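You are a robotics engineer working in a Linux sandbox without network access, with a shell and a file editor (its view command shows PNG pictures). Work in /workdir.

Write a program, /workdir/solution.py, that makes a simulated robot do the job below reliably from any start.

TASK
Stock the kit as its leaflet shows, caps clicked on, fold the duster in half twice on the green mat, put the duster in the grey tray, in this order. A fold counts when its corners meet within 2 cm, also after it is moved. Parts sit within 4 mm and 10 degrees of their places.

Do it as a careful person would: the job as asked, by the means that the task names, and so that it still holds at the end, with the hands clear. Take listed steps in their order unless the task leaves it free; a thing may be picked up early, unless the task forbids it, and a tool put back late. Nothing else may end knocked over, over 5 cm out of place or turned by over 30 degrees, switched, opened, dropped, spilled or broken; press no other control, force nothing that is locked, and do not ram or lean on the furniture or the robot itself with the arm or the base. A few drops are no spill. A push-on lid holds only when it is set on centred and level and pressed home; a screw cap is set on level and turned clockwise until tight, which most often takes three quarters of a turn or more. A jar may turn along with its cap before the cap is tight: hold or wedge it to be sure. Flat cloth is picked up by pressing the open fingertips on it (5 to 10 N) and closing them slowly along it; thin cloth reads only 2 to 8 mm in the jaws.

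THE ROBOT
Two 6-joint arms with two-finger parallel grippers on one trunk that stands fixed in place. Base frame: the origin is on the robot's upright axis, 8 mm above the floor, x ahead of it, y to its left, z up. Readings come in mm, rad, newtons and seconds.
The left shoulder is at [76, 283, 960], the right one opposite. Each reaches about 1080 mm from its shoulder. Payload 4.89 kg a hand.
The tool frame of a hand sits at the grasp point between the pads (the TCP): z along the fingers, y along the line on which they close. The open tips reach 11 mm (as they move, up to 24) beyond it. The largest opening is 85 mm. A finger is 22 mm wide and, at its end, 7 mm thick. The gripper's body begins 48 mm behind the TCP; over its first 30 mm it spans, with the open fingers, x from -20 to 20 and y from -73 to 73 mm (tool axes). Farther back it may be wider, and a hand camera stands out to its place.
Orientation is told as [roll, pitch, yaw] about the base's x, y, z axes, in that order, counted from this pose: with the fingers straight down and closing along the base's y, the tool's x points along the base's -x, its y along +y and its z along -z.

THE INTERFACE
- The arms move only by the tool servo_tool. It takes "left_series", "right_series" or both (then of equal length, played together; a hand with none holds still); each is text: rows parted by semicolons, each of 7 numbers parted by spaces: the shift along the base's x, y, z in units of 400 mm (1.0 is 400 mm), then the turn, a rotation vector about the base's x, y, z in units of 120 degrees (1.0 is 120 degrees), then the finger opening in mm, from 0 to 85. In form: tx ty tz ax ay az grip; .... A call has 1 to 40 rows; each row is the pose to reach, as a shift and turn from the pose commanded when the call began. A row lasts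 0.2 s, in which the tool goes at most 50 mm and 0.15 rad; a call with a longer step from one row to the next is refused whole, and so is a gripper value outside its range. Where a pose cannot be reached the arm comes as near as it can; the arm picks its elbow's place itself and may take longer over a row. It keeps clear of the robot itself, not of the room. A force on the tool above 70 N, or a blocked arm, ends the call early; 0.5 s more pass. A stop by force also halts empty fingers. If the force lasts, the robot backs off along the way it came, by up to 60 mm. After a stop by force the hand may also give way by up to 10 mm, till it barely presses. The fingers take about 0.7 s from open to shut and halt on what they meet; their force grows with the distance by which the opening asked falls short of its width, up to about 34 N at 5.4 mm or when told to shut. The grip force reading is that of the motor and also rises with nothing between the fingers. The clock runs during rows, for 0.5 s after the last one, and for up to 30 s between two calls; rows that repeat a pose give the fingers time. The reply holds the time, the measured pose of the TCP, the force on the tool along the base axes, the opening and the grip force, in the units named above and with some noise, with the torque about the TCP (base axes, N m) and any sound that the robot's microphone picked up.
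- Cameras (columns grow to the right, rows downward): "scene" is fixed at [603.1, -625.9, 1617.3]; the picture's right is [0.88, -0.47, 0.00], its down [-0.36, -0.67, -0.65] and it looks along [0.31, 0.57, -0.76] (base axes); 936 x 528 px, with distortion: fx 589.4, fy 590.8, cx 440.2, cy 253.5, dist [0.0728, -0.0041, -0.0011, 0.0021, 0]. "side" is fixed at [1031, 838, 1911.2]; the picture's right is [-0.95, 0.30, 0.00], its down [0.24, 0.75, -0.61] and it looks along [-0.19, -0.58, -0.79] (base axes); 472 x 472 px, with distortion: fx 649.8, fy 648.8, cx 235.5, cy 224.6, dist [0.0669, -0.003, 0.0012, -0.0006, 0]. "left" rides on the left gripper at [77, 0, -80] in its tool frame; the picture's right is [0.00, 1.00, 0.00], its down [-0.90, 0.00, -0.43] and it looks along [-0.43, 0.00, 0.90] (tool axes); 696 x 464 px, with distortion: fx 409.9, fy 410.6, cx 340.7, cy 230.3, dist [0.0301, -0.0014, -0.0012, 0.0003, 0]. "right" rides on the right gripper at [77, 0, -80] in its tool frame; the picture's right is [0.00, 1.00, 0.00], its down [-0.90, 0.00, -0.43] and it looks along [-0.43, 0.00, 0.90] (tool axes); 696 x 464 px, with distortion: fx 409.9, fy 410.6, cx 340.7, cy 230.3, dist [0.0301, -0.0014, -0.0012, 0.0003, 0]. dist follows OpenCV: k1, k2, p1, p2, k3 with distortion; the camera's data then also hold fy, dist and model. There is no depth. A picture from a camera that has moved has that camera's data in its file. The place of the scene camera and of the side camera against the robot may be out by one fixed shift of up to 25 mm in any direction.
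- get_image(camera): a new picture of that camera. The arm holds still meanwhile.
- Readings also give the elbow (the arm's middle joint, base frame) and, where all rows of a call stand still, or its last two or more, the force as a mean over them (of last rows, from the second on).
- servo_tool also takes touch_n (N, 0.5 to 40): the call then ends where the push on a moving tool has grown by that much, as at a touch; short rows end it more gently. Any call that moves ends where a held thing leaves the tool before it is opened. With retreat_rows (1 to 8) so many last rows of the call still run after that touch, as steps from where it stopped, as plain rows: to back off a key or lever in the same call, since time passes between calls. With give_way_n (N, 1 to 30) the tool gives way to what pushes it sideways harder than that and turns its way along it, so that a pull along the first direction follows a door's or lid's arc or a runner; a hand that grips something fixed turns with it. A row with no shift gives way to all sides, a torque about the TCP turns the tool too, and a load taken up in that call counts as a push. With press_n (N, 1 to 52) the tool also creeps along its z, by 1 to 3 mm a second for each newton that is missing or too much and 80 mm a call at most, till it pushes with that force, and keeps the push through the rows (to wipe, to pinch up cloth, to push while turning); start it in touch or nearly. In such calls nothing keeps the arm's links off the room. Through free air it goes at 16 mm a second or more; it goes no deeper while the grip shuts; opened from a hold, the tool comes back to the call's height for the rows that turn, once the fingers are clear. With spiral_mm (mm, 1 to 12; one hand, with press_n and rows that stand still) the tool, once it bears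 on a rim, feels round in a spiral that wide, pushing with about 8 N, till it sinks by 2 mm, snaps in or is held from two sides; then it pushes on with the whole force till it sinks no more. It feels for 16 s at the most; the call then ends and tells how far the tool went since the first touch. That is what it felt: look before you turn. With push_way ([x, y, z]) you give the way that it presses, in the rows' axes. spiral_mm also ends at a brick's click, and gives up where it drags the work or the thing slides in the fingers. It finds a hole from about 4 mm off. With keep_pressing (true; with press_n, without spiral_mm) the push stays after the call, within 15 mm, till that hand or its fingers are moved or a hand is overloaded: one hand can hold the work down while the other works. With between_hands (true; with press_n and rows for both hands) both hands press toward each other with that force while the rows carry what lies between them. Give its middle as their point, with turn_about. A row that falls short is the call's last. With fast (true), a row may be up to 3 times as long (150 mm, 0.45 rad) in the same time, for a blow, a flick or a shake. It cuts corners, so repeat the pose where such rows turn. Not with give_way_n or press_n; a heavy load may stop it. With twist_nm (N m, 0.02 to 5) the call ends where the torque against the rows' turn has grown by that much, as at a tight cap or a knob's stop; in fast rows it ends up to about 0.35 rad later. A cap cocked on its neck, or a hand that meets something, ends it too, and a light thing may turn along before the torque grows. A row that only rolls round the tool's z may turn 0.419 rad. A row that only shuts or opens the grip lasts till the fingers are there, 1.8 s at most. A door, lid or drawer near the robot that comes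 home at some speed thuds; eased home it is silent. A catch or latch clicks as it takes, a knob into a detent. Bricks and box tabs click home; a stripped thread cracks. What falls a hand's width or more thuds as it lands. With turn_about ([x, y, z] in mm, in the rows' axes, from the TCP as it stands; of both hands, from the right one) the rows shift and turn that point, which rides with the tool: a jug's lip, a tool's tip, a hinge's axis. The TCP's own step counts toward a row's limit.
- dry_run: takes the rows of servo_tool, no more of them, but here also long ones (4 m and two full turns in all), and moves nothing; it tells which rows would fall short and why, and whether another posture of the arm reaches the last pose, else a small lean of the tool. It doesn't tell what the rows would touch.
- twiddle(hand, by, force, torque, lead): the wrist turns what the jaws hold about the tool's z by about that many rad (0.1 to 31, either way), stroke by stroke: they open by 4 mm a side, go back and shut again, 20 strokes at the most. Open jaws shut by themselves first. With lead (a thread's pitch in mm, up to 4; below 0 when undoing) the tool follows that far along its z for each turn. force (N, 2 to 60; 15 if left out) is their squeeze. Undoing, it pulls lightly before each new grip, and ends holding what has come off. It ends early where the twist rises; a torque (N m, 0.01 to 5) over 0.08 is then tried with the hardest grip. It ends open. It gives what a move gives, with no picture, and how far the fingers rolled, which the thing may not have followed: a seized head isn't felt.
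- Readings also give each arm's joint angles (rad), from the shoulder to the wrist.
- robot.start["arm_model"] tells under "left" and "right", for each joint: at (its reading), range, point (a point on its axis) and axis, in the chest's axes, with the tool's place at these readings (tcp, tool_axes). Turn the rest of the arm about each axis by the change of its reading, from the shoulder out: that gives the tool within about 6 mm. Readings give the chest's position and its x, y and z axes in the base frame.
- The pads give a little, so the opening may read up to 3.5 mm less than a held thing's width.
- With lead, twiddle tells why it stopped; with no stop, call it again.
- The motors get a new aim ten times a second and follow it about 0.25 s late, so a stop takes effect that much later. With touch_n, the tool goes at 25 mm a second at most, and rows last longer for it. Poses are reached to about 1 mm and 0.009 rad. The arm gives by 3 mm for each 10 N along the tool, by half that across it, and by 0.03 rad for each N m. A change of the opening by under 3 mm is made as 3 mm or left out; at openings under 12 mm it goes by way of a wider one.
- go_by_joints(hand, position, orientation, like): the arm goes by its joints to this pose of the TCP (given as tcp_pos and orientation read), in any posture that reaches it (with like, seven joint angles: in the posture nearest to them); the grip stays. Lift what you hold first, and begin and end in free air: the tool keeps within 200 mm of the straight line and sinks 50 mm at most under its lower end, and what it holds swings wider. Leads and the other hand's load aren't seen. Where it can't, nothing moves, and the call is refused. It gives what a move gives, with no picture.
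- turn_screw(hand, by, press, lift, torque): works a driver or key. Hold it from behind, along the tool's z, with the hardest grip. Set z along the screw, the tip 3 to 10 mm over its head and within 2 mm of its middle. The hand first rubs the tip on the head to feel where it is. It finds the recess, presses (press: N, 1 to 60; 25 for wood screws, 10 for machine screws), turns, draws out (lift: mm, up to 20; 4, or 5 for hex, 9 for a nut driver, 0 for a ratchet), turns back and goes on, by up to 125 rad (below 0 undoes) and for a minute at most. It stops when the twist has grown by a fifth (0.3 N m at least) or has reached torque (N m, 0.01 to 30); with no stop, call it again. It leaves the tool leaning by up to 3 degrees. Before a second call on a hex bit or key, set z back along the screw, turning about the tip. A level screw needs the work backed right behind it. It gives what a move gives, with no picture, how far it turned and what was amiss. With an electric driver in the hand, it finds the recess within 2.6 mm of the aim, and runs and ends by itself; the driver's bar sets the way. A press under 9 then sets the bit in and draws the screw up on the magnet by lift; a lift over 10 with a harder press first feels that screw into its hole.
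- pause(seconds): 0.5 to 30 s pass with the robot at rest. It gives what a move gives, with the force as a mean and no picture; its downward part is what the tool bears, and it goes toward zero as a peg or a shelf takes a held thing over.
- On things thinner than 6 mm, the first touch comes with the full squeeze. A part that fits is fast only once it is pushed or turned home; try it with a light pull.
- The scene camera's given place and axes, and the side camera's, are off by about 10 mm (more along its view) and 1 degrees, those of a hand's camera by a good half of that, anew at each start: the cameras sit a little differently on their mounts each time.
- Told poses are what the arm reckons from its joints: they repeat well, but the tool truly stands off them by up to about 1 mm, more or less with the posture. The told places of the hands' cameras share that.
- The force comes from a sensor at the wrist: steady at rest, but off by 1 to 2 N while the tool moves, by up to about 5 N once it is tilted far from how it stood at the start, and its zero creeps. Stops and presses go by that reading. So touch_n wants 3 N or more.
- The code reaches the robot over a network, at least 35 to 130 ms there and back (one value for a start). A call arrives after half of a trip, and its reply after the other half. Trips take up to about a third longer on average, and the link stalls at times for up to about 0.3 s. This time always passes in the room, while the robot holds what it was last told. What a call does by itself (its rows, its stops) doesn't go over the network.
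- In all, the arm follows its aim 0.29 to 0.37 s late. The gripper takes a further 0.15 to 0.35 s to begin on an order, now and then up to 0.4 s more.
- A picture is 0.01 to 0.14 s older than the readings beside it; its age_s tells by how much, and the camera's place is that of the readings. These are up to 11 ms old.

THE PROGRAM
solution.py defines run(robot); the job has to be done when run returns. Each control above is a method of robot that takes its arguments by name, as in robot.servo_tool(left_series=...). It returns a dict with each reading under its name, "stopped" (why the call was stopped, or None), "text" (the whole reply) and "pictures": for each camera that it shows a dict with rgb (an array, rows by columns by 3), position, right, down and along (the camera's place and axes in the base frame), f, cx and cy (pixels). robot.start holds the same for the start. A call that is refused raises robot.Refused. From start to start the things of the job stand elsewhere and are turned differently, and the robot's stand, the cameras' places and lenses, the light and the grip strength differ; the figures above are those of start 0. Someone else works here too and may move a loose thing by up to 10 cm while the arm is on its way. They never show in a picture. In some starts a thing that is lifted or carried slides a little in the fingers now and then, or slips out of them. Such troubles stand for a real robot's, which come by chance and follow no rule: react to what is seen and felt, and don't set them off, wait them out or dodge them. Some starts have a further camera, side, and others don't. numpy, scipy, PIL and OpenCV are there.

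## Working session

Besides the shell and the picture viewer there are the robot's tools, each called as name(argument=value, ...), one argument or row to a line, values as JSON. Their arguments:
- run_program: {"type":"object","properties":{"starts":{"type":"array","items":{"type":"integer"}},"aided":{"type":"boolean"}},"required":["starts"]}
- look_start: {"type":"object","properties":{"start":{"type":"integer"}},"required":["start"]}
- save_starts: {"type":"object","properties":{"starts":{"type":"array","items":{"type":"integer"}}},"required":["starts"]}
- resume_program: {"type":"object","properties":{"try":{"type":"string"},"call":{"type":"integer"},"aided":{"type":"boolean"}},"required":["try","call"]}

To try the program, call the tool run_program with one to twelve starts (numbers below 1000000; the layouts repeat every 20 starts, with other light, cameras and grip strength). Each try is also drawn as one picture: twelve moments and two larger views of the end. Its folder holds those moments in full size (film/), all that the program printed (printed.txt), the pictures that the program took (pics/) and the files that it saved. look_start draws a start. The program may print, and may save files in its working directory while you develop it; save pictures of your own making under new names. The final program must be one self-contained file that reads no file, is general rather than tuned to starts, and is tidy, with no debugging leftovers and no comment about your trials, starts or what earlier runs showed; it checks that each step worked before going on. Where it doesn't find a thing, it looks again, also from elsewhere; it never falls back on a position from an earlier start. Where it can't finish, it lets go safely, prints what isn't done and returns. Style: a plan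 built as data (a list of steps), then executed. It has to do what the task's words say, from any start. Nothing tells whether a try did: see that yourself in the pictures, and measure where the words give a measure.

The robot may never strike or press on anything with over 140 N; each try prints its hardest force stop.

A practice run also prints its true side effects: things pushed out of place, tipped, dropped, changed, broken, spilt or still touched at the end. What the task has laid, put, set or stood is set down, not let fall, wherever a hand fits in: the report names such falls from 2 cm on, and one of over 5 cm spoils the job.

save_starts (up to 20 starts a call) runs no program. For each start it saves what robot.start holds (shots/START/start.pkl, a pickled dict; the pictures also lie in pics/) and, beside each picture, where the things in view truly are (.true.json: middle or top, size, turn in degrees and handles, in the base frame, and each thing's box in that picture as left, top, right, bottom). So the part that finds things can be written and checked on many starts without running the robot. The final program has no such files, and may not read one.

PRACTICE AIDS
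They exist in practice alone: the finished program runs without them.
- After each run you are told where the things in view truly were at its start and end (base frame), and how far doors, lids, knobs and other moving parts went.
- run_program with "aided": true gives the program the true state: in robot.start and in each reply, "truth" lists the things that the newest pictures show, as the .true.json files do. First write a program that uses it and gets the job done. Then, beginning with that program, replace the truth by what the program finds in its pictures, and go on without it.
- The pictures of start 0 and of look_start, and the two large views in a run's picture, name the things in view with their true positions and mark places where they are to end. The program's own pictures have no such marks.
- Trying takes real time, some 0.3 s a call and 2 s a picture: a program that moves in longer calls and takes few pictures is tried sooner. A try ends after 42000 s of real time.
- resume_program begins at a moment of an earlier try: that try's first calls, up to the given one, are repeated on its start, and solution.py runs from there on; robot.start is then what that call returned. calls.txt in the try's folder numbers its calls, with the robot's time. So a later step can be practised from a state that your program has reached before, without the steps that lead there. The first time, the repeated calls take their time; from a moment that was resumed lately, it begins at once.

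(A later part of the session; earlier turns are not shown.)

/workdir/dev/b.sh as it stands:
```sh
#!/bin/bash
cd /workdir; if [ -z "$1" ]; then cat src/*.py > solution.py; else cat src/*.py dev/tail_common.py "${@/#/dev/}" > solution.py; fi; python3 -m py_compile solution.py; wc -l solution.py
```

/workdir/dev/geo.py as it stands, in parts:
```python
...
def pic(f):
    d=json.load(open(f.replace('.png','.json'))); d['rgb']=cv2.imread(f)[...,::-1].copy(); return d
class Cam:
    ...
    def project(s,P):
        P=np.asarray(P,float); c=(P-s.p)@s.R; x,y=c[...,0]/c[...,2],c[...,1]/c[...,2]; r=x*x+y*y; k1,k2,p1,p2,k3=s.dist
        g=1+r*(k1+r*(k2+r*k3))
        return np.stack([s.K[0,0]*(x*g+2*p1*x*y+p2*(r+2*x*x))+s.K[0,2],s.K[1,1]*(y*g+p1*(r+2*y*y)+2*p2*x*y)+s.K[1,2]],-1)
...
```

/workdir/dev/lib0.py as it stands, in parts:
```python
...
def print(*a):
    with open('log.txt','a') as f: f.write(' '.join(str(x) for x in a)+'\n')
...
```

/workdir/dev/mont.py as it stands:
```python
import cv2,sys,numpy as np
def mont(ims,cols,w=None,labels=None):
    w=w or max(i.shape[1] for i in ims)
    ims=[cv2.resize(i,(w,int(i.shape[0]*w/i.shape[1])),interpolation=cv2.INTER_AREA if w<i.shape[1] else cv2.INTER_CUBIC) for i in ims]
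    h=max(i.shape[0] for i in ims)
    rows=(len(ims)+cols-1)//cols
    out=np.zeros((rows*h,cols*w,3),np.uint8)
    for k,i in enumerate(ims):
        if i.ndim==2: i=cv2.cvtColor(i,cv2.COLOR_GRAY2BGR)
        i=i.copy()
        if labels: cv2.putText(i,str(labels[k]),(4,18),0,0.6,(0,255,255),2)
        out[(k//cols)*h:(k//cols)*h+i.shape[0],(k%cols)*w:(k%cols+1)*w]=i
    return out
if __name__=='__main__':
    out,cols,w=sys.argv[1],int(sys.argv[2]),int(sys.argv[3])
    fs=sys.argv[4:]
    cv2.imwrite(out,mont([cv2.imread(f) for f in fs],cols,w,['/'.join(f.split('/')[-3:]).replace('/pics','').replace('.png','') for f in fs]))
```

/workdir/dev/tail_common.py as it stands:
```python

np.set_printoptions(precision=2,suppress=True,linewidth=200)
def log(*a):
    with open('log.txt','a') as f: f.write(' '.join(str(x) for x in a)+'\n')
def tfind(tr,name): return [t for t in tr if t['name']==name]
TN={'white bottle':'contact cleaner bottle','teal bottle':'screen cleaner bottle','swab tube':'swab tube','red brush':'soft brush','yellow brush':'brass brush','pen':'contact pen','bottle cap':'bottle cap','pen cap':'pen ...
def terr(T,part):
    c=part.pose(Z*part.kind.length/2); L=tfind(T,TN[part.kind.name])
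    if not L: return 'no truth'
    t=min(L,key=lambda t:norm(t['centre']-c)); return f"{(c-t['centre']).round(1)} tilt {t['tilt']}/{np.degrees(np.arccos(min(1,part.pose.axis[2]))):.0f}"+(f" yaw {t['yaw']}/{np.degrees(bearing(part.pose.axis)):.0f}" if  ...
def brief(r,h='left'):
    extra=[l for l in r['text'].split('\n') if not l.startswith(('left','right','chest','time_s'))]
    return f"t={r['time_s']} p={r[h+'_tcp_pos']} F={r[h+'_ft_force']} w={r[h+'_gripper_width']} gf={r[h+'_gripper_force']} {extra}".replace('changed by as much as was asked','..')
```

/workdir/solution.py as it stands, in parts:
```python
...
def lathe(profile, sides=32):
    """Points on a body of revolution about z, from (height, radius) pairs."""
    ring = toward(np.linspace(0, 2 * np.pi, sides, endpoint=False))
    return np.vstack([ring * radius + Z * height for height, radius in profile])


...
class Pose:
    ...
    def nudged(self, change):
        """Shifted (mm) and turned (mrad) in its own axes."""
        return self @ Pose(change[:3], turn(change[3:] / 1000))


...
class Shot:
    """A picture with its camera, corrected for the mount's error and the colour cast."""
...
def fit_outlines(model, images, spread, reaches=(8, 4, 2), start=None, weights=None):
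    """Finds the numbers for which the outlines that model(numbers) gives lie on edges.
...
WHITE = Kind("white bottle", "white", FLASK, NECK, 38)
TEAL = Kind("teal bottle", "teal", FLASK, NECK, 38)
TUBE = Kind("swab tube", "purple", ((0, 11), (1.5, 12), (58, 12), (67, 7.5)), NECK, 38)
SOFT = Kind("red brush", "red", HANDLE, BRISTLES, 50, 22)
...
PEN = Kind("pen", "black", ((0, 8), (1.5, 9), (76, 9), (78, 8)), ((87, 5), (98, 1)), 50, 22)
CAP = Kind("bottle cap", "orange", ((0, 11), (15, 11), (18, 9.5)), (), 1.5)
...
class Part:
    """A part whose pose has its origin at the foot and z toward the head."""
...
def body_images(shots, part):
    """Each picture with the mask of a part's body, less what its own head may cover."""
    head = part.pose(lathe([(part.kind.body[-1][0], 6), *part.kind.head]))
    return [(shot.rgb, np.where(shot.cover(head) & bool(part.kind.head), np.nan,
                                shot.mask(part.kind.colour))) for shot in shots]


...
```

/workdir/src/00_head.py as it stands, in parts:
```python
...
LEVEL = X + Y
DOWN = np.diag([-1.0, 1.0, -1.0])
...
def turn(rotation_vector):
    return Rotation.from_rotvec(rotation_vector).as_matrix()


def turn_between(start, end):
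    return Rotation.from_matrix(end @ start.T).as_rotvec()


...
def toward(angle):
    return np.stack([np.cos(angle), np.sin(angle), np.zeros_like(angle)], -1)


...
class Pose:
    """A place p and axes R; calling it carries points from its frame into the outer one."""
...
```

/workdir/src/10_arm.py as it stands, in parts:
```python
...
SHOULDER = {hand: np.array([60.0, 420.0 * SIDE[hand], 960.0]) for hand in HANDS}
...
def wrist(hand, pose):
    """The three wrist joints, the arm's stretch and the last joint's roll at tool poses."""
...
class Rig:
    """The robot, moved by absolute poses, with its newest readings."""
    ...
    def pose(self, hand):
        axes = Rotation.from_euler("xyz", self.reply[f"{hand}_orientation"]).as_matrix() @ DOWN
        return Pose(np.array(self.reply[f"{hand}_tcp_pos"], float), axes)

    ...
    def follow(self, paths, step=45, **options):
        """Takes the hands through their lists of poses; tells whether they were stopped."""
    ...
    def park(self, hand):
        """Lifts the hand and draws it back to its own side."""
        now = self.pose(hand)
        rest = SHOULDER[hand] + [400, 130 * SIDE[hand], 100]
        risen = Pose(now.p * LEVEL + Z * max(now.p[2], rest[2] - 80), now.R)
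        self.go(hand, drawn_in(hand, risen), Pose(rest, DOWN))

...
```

```bash
cd /workdir && P=runs/018_start3/pics; python3 dev/mont.py /tmp/m.png 3 640 $P/052_left.png $P/078_left.png $P/103_left.png $P/127_left.png $P/156_left.png $P/211_left.png $P/262_left.png $P/275_left.png $P/278_left.png
```

```text
(no output)
```

View /tmp/m.png

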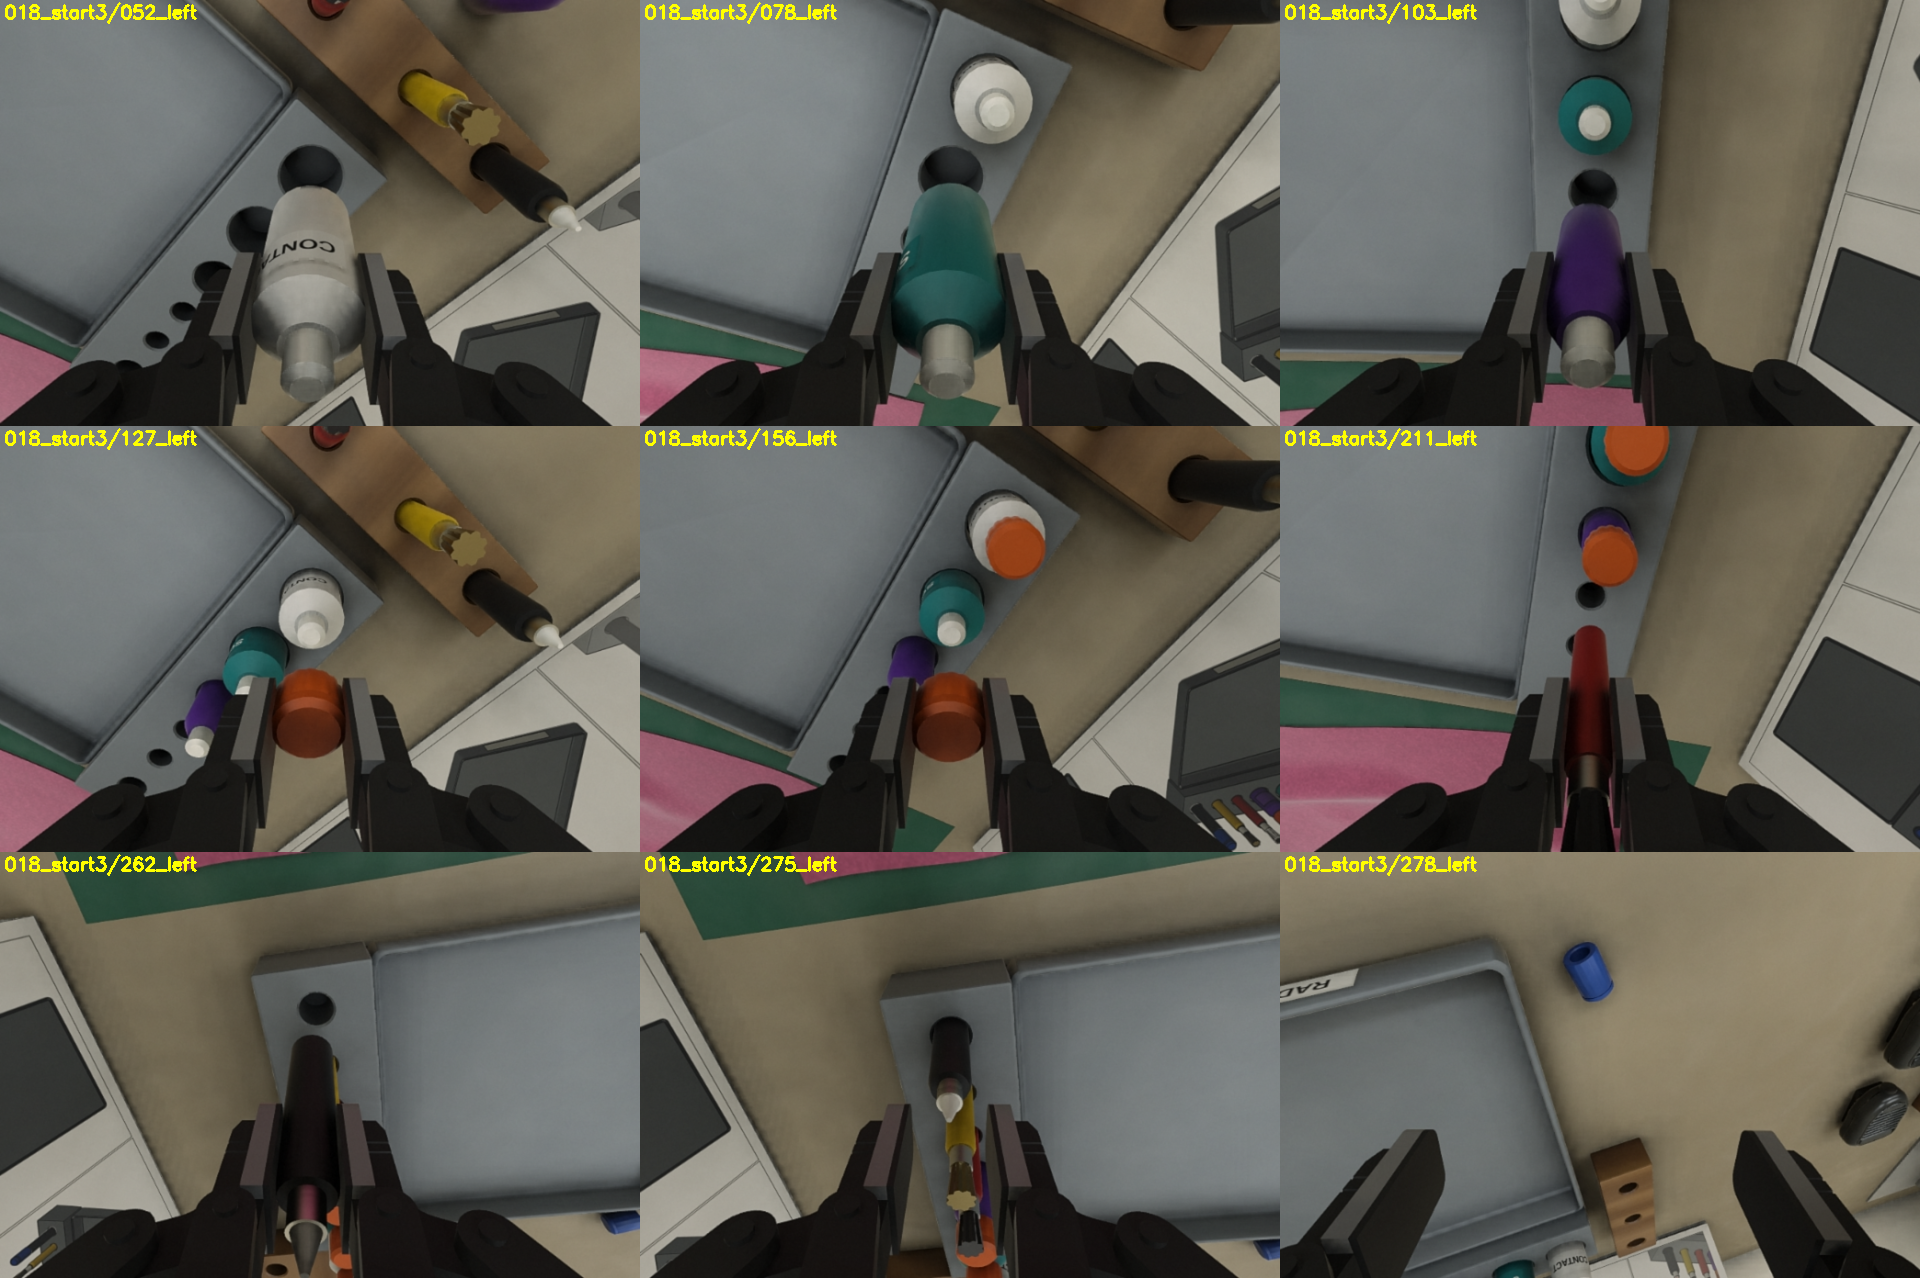

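```bash
cd /workdir && cat dev/truth.py; echo ----; grep -l plan_grasp dev/*.py; echo ----; cat dev/t7.py; echo ---; sed -n 1,25p dev/geo.py; echo ---; head -c 1500 shots/13/pics/000_scene.true.json; ls shots/13/pics
```

```text
import json,glob,numpy as np
def truth(s):
    out=[]
    for f in glob.glob(f'/workdir/shots/{s}/pics/*.true.json'):
        for t in json.load(open(f))['things']:
            t=dict(t); t.pop('box',None)
            if t not in out: out.append(t)
    return out
if __name__=='__main__':
  for s in range(20):
    T=truth(s)
    tray=[t for t in T if t['name']=='grey tray'][0]
    a=np.radians(tray['yaw']+90); R=np.array([[np.cos(a),np.sin(a)],[-np.sin(a),np.cos(a)]])
    rel=lambda p: tuple(int(v) for v in R@(np.array(p[:2])-tray['top'][:2]))
    print('==',s,'tray',tray['top'],tray['yaw']+90)
    o=[]
    for t in sorted(T,key=lambda t:t['name']):
        if t['name'] in('grey tray','spare battery pack'):continue
        p=t.get('centre',t.get('top'))
        n=''.join(w[:3] for w in t['name'].split())
        o.append(f"{n}{rel(p)}"+(f"t{t['tilt']}y{int(t['yaw'])}" if t.get('tilt') else '')+(f"top{t['top_z']-p[2]}" if n=='dus' else ''))
    print(' '.join(o).replace(', ',','))
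----
dev/s3.py
----
import sys,pickle,time,glob; sys.path.insert(0,'/workdir')
from solution import *
from truth import truth
from geo import pic,grid
from mont import mont
ims=[]
M=[]
for s in range(20):
  st=pickle.load(open(f'/workdir/shots/{s}/start.pkl','rb'))
  for h in HANDS: M.append(Pose(np.array(st[h+'_tcp_pos']),Rotation.from_euler('xyz',st[h+'_orientation']).as_matrix()@DOWN).inverse@Shot(st['pictures'][h]).pose)
mount=Pose(np.mean([m.p for m in M],0),Rotation.from_matrix([m.R for m in M]).mean().as_matrix()); print(mount.p,mount.R*100,np.mean([m.p for m in M[1::2]],0))
for s in (1,8,12):
  allshots=[Shot(pic(f)) for f in sorted(glob.glob(f'/workdir/runs/017_start{s}/pics/*_left.png'))[4:23:2]]
  for sub in (range(10),[1,2,4,5]):
    shots=[allshots[k] for k in sub]
    t=tfind(truth(s),'grey tray')[0]; kit=Pose(np.array(t['top'])-[0,0,4],turn(Z*np.radians(t['yaw']+90)))
    def model(n):
        rims=kit.nudged(np.r_[n[6:9],0,0,n[9]])(RIMS)
        return [o for sh in shots for o in sh.pixels(sh.pose.nudged(n[:6]).inverse(rims))]
    images=[x for sh in shots for x in [(sh.rgb,sh.darkness())]*6]
    n,seen=fit_outlines(model,images,[8]*3+[10]*3+[20]*4,(12,10,6,3,2))
    per=[]
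    for k,sh in enumerate(shots):
        m=lambda d: [o+d for o in model(n)[6*k:6*k+6]]
        per.append(fit_outlines(m,images[6*k:6*k+6],[5,5],(2,))[0])
    print(s,n,seen.mean().round(2),np.array(per).ravel())
    if len(shots)==10:
        pickle.dump((n,kit.nudged(np.r_[n[6:9],0,0,n[9]]).p,kit.nudged(np.r_[n[6:9],0,0,n[9]]).R),open(f'/workdir/runs/017_start{s}/ref.pkl','wb'))
        def m2(q):
            C=RIMS.mean(1,keepdims=True); rims=kit.nudged(np.r_[n[6:9],0,0,n[9]])(C+q[:6,None,None]*Y+q[6:12,None,None]*X+unit(RIMS-C)*(SOCKET_RADIUS+q[12:])[:,None,None])
            return [o for sh in shots for o in sh.pixels(sh.pose.nudged(n[:6]).inverse(rims))]
        print(fit_outlines(m2,images,[2]*18,(2,))[0])
    f=Shot(pic(f'/workdir/runs/017_start{s}/pics/000_left.png')); f.rgb=np.mean([x.rgb for x in allshots],0); f.pose=mount.nudged(n[:6]); g=f.rgb.mean(2)
    out=[]
    for y in (-42.6,42.6):
        xs=np.arange(-16,-5,.1); p=f.at(g,lattice(xs,[y],np.arange(-10,3,.2))).reshape(len(xs),-1).mean(1); out.append(xs[np.argmax(p<(p[:10].mean()+p[-10:].mean())/2)])
        zs=np.arange(6,16,.1); p=f.at(g,lattice(np.arange(-4,4,.2),[y],zs)).reshape(-1,len(zs)).mean(0); out.append(zs[np.argmax(p>(p[:10].mean()+p[-10:].mean())/2)])
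        if len(shots)==10:
            im=f.at(f.rgb,lattice(np.arange(-20,20,.1),[y],np.arange(-20,20,.1))).reshape(400,400,3)
            ims.append(grid((np.nan_to_num(im)**.6*255).astype(np.uint8),(-20,20),(-20,20),.1,5))
    print('  pad',np.array(out))
cv2.imwrite('/workdir/v/a.png',mont(ims,6,300))
---
import json,cv2,numpy as np,glob
from scipy.spatial.transform import Rotation as Rot
from scipy.optimize import least_squares
np.set_printoptions(precision=2,suppress=True,linewidth=200)
def pic(f):
    d=json.load(open(f.replace('.png','.json'))); d['rgb']=cv2.imread(f)[...,::-1].copy(); return d
class Cam:
    def __init__(s,d):
        s.rgb=d['rgb']; s.p0=np.array(d['position'],float)
        s.R0=Rot.from_matrix(np.array([d['right'],d['down'],d['along']]).T).as_matrix()
        s.K=np.array([[d['f'],0,d['cx']],[0,d.get('fy',d['f']),d['cy']],[0,0,1.]]); s.dist=np.array(d.get('dist',[0]*5),float)
        s.fix(np.zeros(6))
    def fix(s,m):
        s.p=s.p0+s.R0@m[:3]; s.R=s.R0@Rot.from_rotvec(m[3:6]/1000).as_matrix(); return s
    def project(s,P):
        P=np.asarray(P,float); c=(P-s.p)@s.R; x,y=c[...,0]/c[...,2],c[...,1]/c[...,2]; r=x*x+y*y; k1,k2,p1,p2,k3=s.dist
        g=1+r*(k1+r*(k2+r*k3))
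        return np.stack([s.K[0,0]*(x*g+2*p1*x*y+p2*(r+2*x*x))+s.K[0,2],s.K[1,1]*(y*g+p1*(r+2*y*y)+2*p2*x*y)+s.K[1,2]],-1)
    def norm(s,px):
        n=cv2.undistortPoints(np.asarray(px,float).reshape(-1,1,2),s.K,s.dist).reshape(-1,2); n=np.c_[n,np.ones(len(n))]
        return n/np.linalg.norm(n,axis=1,keepdims=True)
    def rays(s,px): return s.norm(px)@s.R.T
    def onz(s,px,z):
        d=s.rays(px); return s.p+d*((z-s.p[2])/d[:,2:])
    def ortho(s,o,ex,ey,xr,yr,res):
---
{"time_s": 0.0, "things": [{"name": "contact cleaner bottle", "centre": [957.0, 414.0, 766.0], "size": [32.0, 32.0, 80.0], "yaw": 115.0, "tilt": 0, "foot_top_z": [726.0, 806.0], "box": [372, 424, 395, 460]}, {"name": "screen cleaner bottle", "centre": [807.0, 367.0, 766.0], "size": [32.0, 32.0, 80.0], "yaw": -23.0, "tilt": 0, "foot_top_z": [726.0, 806.0], "box": [468, 399, 490, 434]}, {"name": "swab tube", "centre": [1098.0, 319.0, 766.0], "size": [24.0, 24.0, 80.0], "yaw": -154.0, "tilt": 0, "foot_top_z": [726.0, 806.0], "box": [298, 367, 320, 399]}, {"name": "soft brush", "centre": [945.0, 252.0, 784.0], "size": [14.0, 14.0, 104.0], "yaw": -97.0, "tilt": 0, "foot_top_z": [732.0, 836.0], "box": [395, 325, 405, 358]}, {"name": "brass brush", "centre": [1004.0, 245.0, 784.0], "size": [14.0, 14.0, 104.0], "yaw": -97.0, "tilt": 0, "foot_top_z": [732.0, 836.0], "box": [361, 321, 374, 354]}, {"name": "contact pen", "centre": [1064.0, 237.0, 781.0], "size": [18.0, 18.0, 98.0], "yaw": -97.0, "tilt": 0, "foot_top_z": [732.0, 830.0], "box": [328, 321, 343, 350]}, {"name": "bottle cap", "centre": [914.0, 328.0, 735.0], "size": [22.0, 22.0, 18.0], "yaw": 20.0, "tilt": 0, "foot_top_z": [726.0, 744.0], "box": [410, 391, 422, 407]}, {"name": "bottle cap", "centre": [781.0, 437.0, 735.0], "size": [22.0, 22.0, 18.0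], "yaw": 105.0, "tilt": 0, "foot_top_z": [726.0, 744.0], "box": [487, 458, 503, 476]}, {"name": "bottle cap", "centre": [789.0, 284.0, 735.0], "size": [22.0, 22.0, 18.0], "yaw": -000_left.json
000_left.png
000_left.true.json
000_right.json
000_right.png
000_right.true.json
000_scene.json
000_scene.png
000_scene.true.json
000_side.json
000_side.png
000_side.true.json
```

```bash
cd /workdir && cat > dev/s4.py <<'EOF'

def run(robot):
    rig=Rig(robot); rig.park('right')
    for lean,head in ((0.6,-0.5),(0.2,-0.1)):
      for S in (780,795,802,807,811,814,817,820):
        R=turn(Z*head)@turn(-Y*lean)@turn(Z*1.3)@DOWN
        p=Pose(SHOULDER['left']*LEVEL+Z*1000+600*toward(np.array(head)),R)
        while wrist('left',p)[1]<S: p+=0.2*toward(np.array(head))
        t=rig.reply['time_s']
        for k in range(2):
            rig.follow({'left':[p]}); log(lean,S,(rig.pose('left').p-p.p),turn_between(p.R,rig.pose('left').R)*1000,rig.reply['left_joint angles'][3],round(rig.reply['time_s']-t,1),rig.reply['stopped'])
      rig.park('left')
EOF
dev/b.sh s4.py
```

```text
908 solution.py
```

run_program(
  starts=[13],
)

```text
start 13: the program ran to its end; ended at 51 s after 35 calls; force stops 0; side effects: none; picture: runs/019_start13/film.png
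truly, at the start (base frame, mm): contact cleaner bottle middle [957.0, 414.0, 766.0], turned 115.0 degrees; screen cleaner bottle middle [807.0, 367.0, 766.0], turned -23.0 degrees; swab tube middle [1098.0, 319.0, 766.0], turned -154.0 degrees; soft brush middle [945.0, 252.0, 784.0], turned -97.0 degrees; brass brush middle [1004.0, 245.0, 784.0], turned -97.0 degrees; contact pen middle [1064.0, 237.0, 781.0], turned -97.0 degrees; bottle cap middle [914.0, 328.0, 735.0], turned 20.0 degrees; bottle cap middle [781.0, 437.0, 735.0], turned 105.0 degrees; bottle cap middle [789.0, 284.0, 735.0], turned -23.0 degrees; pen cap middle [1016.0, 309.0, 735.0], turned -173.0 degrees; duster middle [845.0, -266.0, 728.0], its own corners [[677.0, -105.0, 728.0], [675.0, -432.0, 727.0], [1011.0, -421.0, 728.0], [1010.0, -119.0, 727.0]], 97% lying open; green mat top [846.0, -266.0, 727.0], turned -100.0 degrees; grey tray top [846.0, 100.0, 730.0], turned -100.0 degrees; small microphone middle [831.0, 525.0, 741.0], turned -103.0 degrees; spare battery pack middle [837.0, 645.0, 769.0], turned -100.0 degrees
truly, at the end (base frame, mm): contact cleaner bottle middle [957.0, 414.0, 766.0], turned 115.0 degrees; screen cleaner bottle middle [807.0, 367.0, 766.0], turned -23.0 degrees; swab tube middle [1098.0, 319.0, 766.0], turned -154.0 degrees; soft brush middle [945.0, 252.0, 784.0], turned -97.0 degrees; brass brush middle [1004.0, 245.0, 784.0], turned -97.0 degrees; contact pen middle [1064.0, 237.0, 781.0], turned -97.0 degrees; bottle cap middle [914.0, 328.0, 735.0], turned 20.0 degrees; bottle cap middle [781.0, 437.0, 735.0], turned 105.0 degrees; bottle cap middle [789.0, 284.0, 735.0], turned -23.0 degrees; pen cap middle [1016.0, 309.0, 735.0], turned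 -173.0 degrees; duster middle [845.0, -266.0, 728.0], its own corners [[677.0, -105.0, 728.0], [675.0, -432.0, 727.0], [1011.0, -421.0, 728.0], [1010.0, -119.0, 727.0]], 97% lying open; green mat top [846.0, -266.0, 727.0], turned -100.0 degrees; grey tray top [846.0, 100.0, 730.0], turned -100.0 degrees
```

```bash
cd /workdir && cat runs/019_start13/log.txt
```

```text
0.6 780 [ 0.15 -0.11 -0.4 ] [-0.02  2.42 -0.28] 0.613 3.5 None
0.6 780 [0.05 0.49 0.8 ] [-1.33  0.94 -0.59] 0.613 4.5 None
0.6 795 [-0.59 -0.32 -0.7 ] [ 0.35 -3.19 -0.89] 0.485 1.2 None
0.6 795 [0.31 0.38 0.2 ] [ 0.44 -4.59 -1.04] 0.485 2.2 None
0.6 802 [-0.21 -0.07 -0.1 ] [-0.2   5.23  0.01] 0.393 1.0 None
0.6 802 [-0.11  0.13 -0.2 ] [-0.02  2.42 -0.28] 0.393 2.0 None
0.6 807 [-0.3  -0.27  0.1 ] [ 0.44 -4.59 -1.04] 0.342 1.1 None
0.6 807 [ 0.6  -0.17  0.6 ] [ 0.17 -0.38  6.41] 0.316 2.1 None
0.6 811 [-0.31  0.54 -0.1 ] [ 0.16 -0.39 -4.59] 0.272 1.0 None
0.6 811 [ 0.99 -0.16 -0.4 ] [ 0.17 -0.38  4.41] 0.246 2.0 None
0.6 814 [-1.11  0.08  0.1 ] [ 0.16 -0.39 -4.59] 0.218 1.1 None
0.6 814 [-0.21 -0.12  0.1 ] [ 0.17 -0.38  4.41] 0.197 2.1 None
0.6 817 [ 0.35  0.52 -0.1 ] [ 0.16 -0.39 -4.59] 0.096 1.0 None
0.6 817 [ 0.45 -0.18  0.  ] [ 0.17 -0.38  2.41] 0.072 2.1 None
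0.6 820 [-2.28  1.15  0.  ] [ 0.17 -0.38  4.41] 0.072 1.2 None
0.6 820 [-2.28  1.15  0.  ] [ 0.17 -0.38  4.41] 0.072 2.2 None
0.2 780 [0.26 1.77 0.5 ] [-7.3   3.77 -3.1 ] 0.604 4.2 None
0.2 780 [ 0.26 -0.63  0.7 ] [ 2.17  3.33 -2.94] 0.599 5.1 None
0.2 795 [-0.56  0.43 -1.  ] [ 4.13 -2.75  5.79] 0.494 1.1 None
0.2 795 [ 0.44 -0.97 -0.9 ] [-6.08 -4.19 -3.46] 0.483 3.0 None
0.2 802 [0.37 0.27 0.3 ] [2.52 4.27 4.12] 0.375 1.0 None
0.2 802 [0.17 0.17 0.8 ] [2.52 4.27 3.12] 0.375 2.0 None
0.2 807 [-0.9  -0.41  0.  ] [ 3.03 -5.57 -6.37] 0.356 1.1 None
0.2 807 [ 0.3  -0.31 -0.6 ] [-7.31  3.74  2.9 ] 0.314 2.1 None
0.2 811 [0.02 0.41 0.5 ] [ 2.48 -4.26  2.68] 0.278 1.0 None
0.2 811 [-0.08  0.31 -0.4 ] [ 2.54  4.26 -5.88] 0.239 2.0 None
0.2 814 [ 0.03 -0.19  0.7 ] [ 3.41 -4.62  2.68] 0.216 1.0 None
0.2 814 [ 0.03 -0.09 -0.5 ] [-6.38  3.39  2.9 ] 0.176 2.0 None
0.2 817 [ 0.15  0.32 -1.2 ] [ 0.38 -1.33 -3.2 ] 0.117 1.1 None
0.2 817 [0.05 0.22 0.8 ] [-1.85 -1.54 -2.26] 0.105 2.0 None
0.2 820 [-1.73 -0.78  0.  ] [-1.85 -1.54 -2.26] 0.049 1.2 None
0.2 820 [-1.73 -0.68  0.  ] [-1.85 -1.54 -2.26] 0.049 2.2 None
```

```bash
cd /workdir && dev/b.sh s3.py && cat > dev/t10.py <<'EOF'
import sys,pickle; sys.path.insert(0,'/workdir')
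from solution import *
from geo import pic
from mont import mont
D='/workdir/runs/018_start3/'
kp,kR,trim,gain=pickle.load(open(D+'cal.pkl','rb'))
ims=[]
for f,kind,foot in (('052',WHITE,[801.2,84.8,829.0]),('078',TEAL,[791.7,40.8,829]),('103',TUBE,[783.4,-1.7,829]),('127',CAP,[800.8,85,875]),('211',SOFT,[778.2,-37.1,829.5]),('262',PEN,[764.3,-102.1,829])):
    sh=Shot(pic(D+f'pics/{f}_left.png'),trim['left'],gain['left'])
    part=Part(kind,Pose(np.array(foot),np.eye(3)))
    prof=np.array(kind.body,float)
    if kind is not WHITE:
        def model(n): return [sh.project(part.pose.nudged(np.r_[n[:3],n[3:5],0])(lathe(prof+n[5:].reshape(-1,2))))]
        sp=np.r_[1,1,.7,5,5,np.tile([3,.5],len(prof))]; sp[5]=.01
        n,seen=fit_outlines(model,body_images([sh],part),sp,(10,6,3,2)); print(kind.name,n[:5],(prof+n[5:].reshape(-1,2)).ravel(),seen)
        part=Part(kind,part.pose.nudged(np.r_[n[:5],0]))
    im=cv2.resize((np.clip(sh.rgb,0,1)**.6*255).astype(np.uint8)[...,::-1],None,fx=3,fy=3,interpolation=cv2.INTER_CUBIC)
    for ring in kind.body+kind.head:
        for p in sh.project(part.pose(lathe([ring],48))): cv2.circle(im,tuple((p*3+1).round().astype(int)),1,(0,255,0),-1)
    ims.append(im[540:,800:1230])
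cv2.imwrite('/tmp/m.png',np.vstack([np.hstack(ims[:3]),np.hstack(ims[3:])]))
EOF
cd dev && python3 t10.py
```

```text
926 solution.py
teal bottle [ 0.37 -1.18  0.14  0.14  1.15] [-0.   15.    2.16 14.9  59.91 16.09 66.    8.  ] [0.28]
swab tube [ 0.6  -0.75 -0.2   0.53  2.89] [-0.   10.53  3.75 12.17 50.77 10.24 68.79  7.89] [0.44]
bottle cap [ 0.88  0.6  -0.47  0.1   0.71] [-0.    9.25 15.   11.   13.79  8.89] [0.62]
red brush [ 0.35 -0.04  0.    0.09  4.56] [ 0.    6.    1.49  6.96 75.09  6.96 78.    6.  ] [0.52]
pen [-0.94 -0.66  0.15  6.74  8.84] [-0.    8.    4.29  8.63 75.98 11.76 78.    8.  ] [0.47]
```

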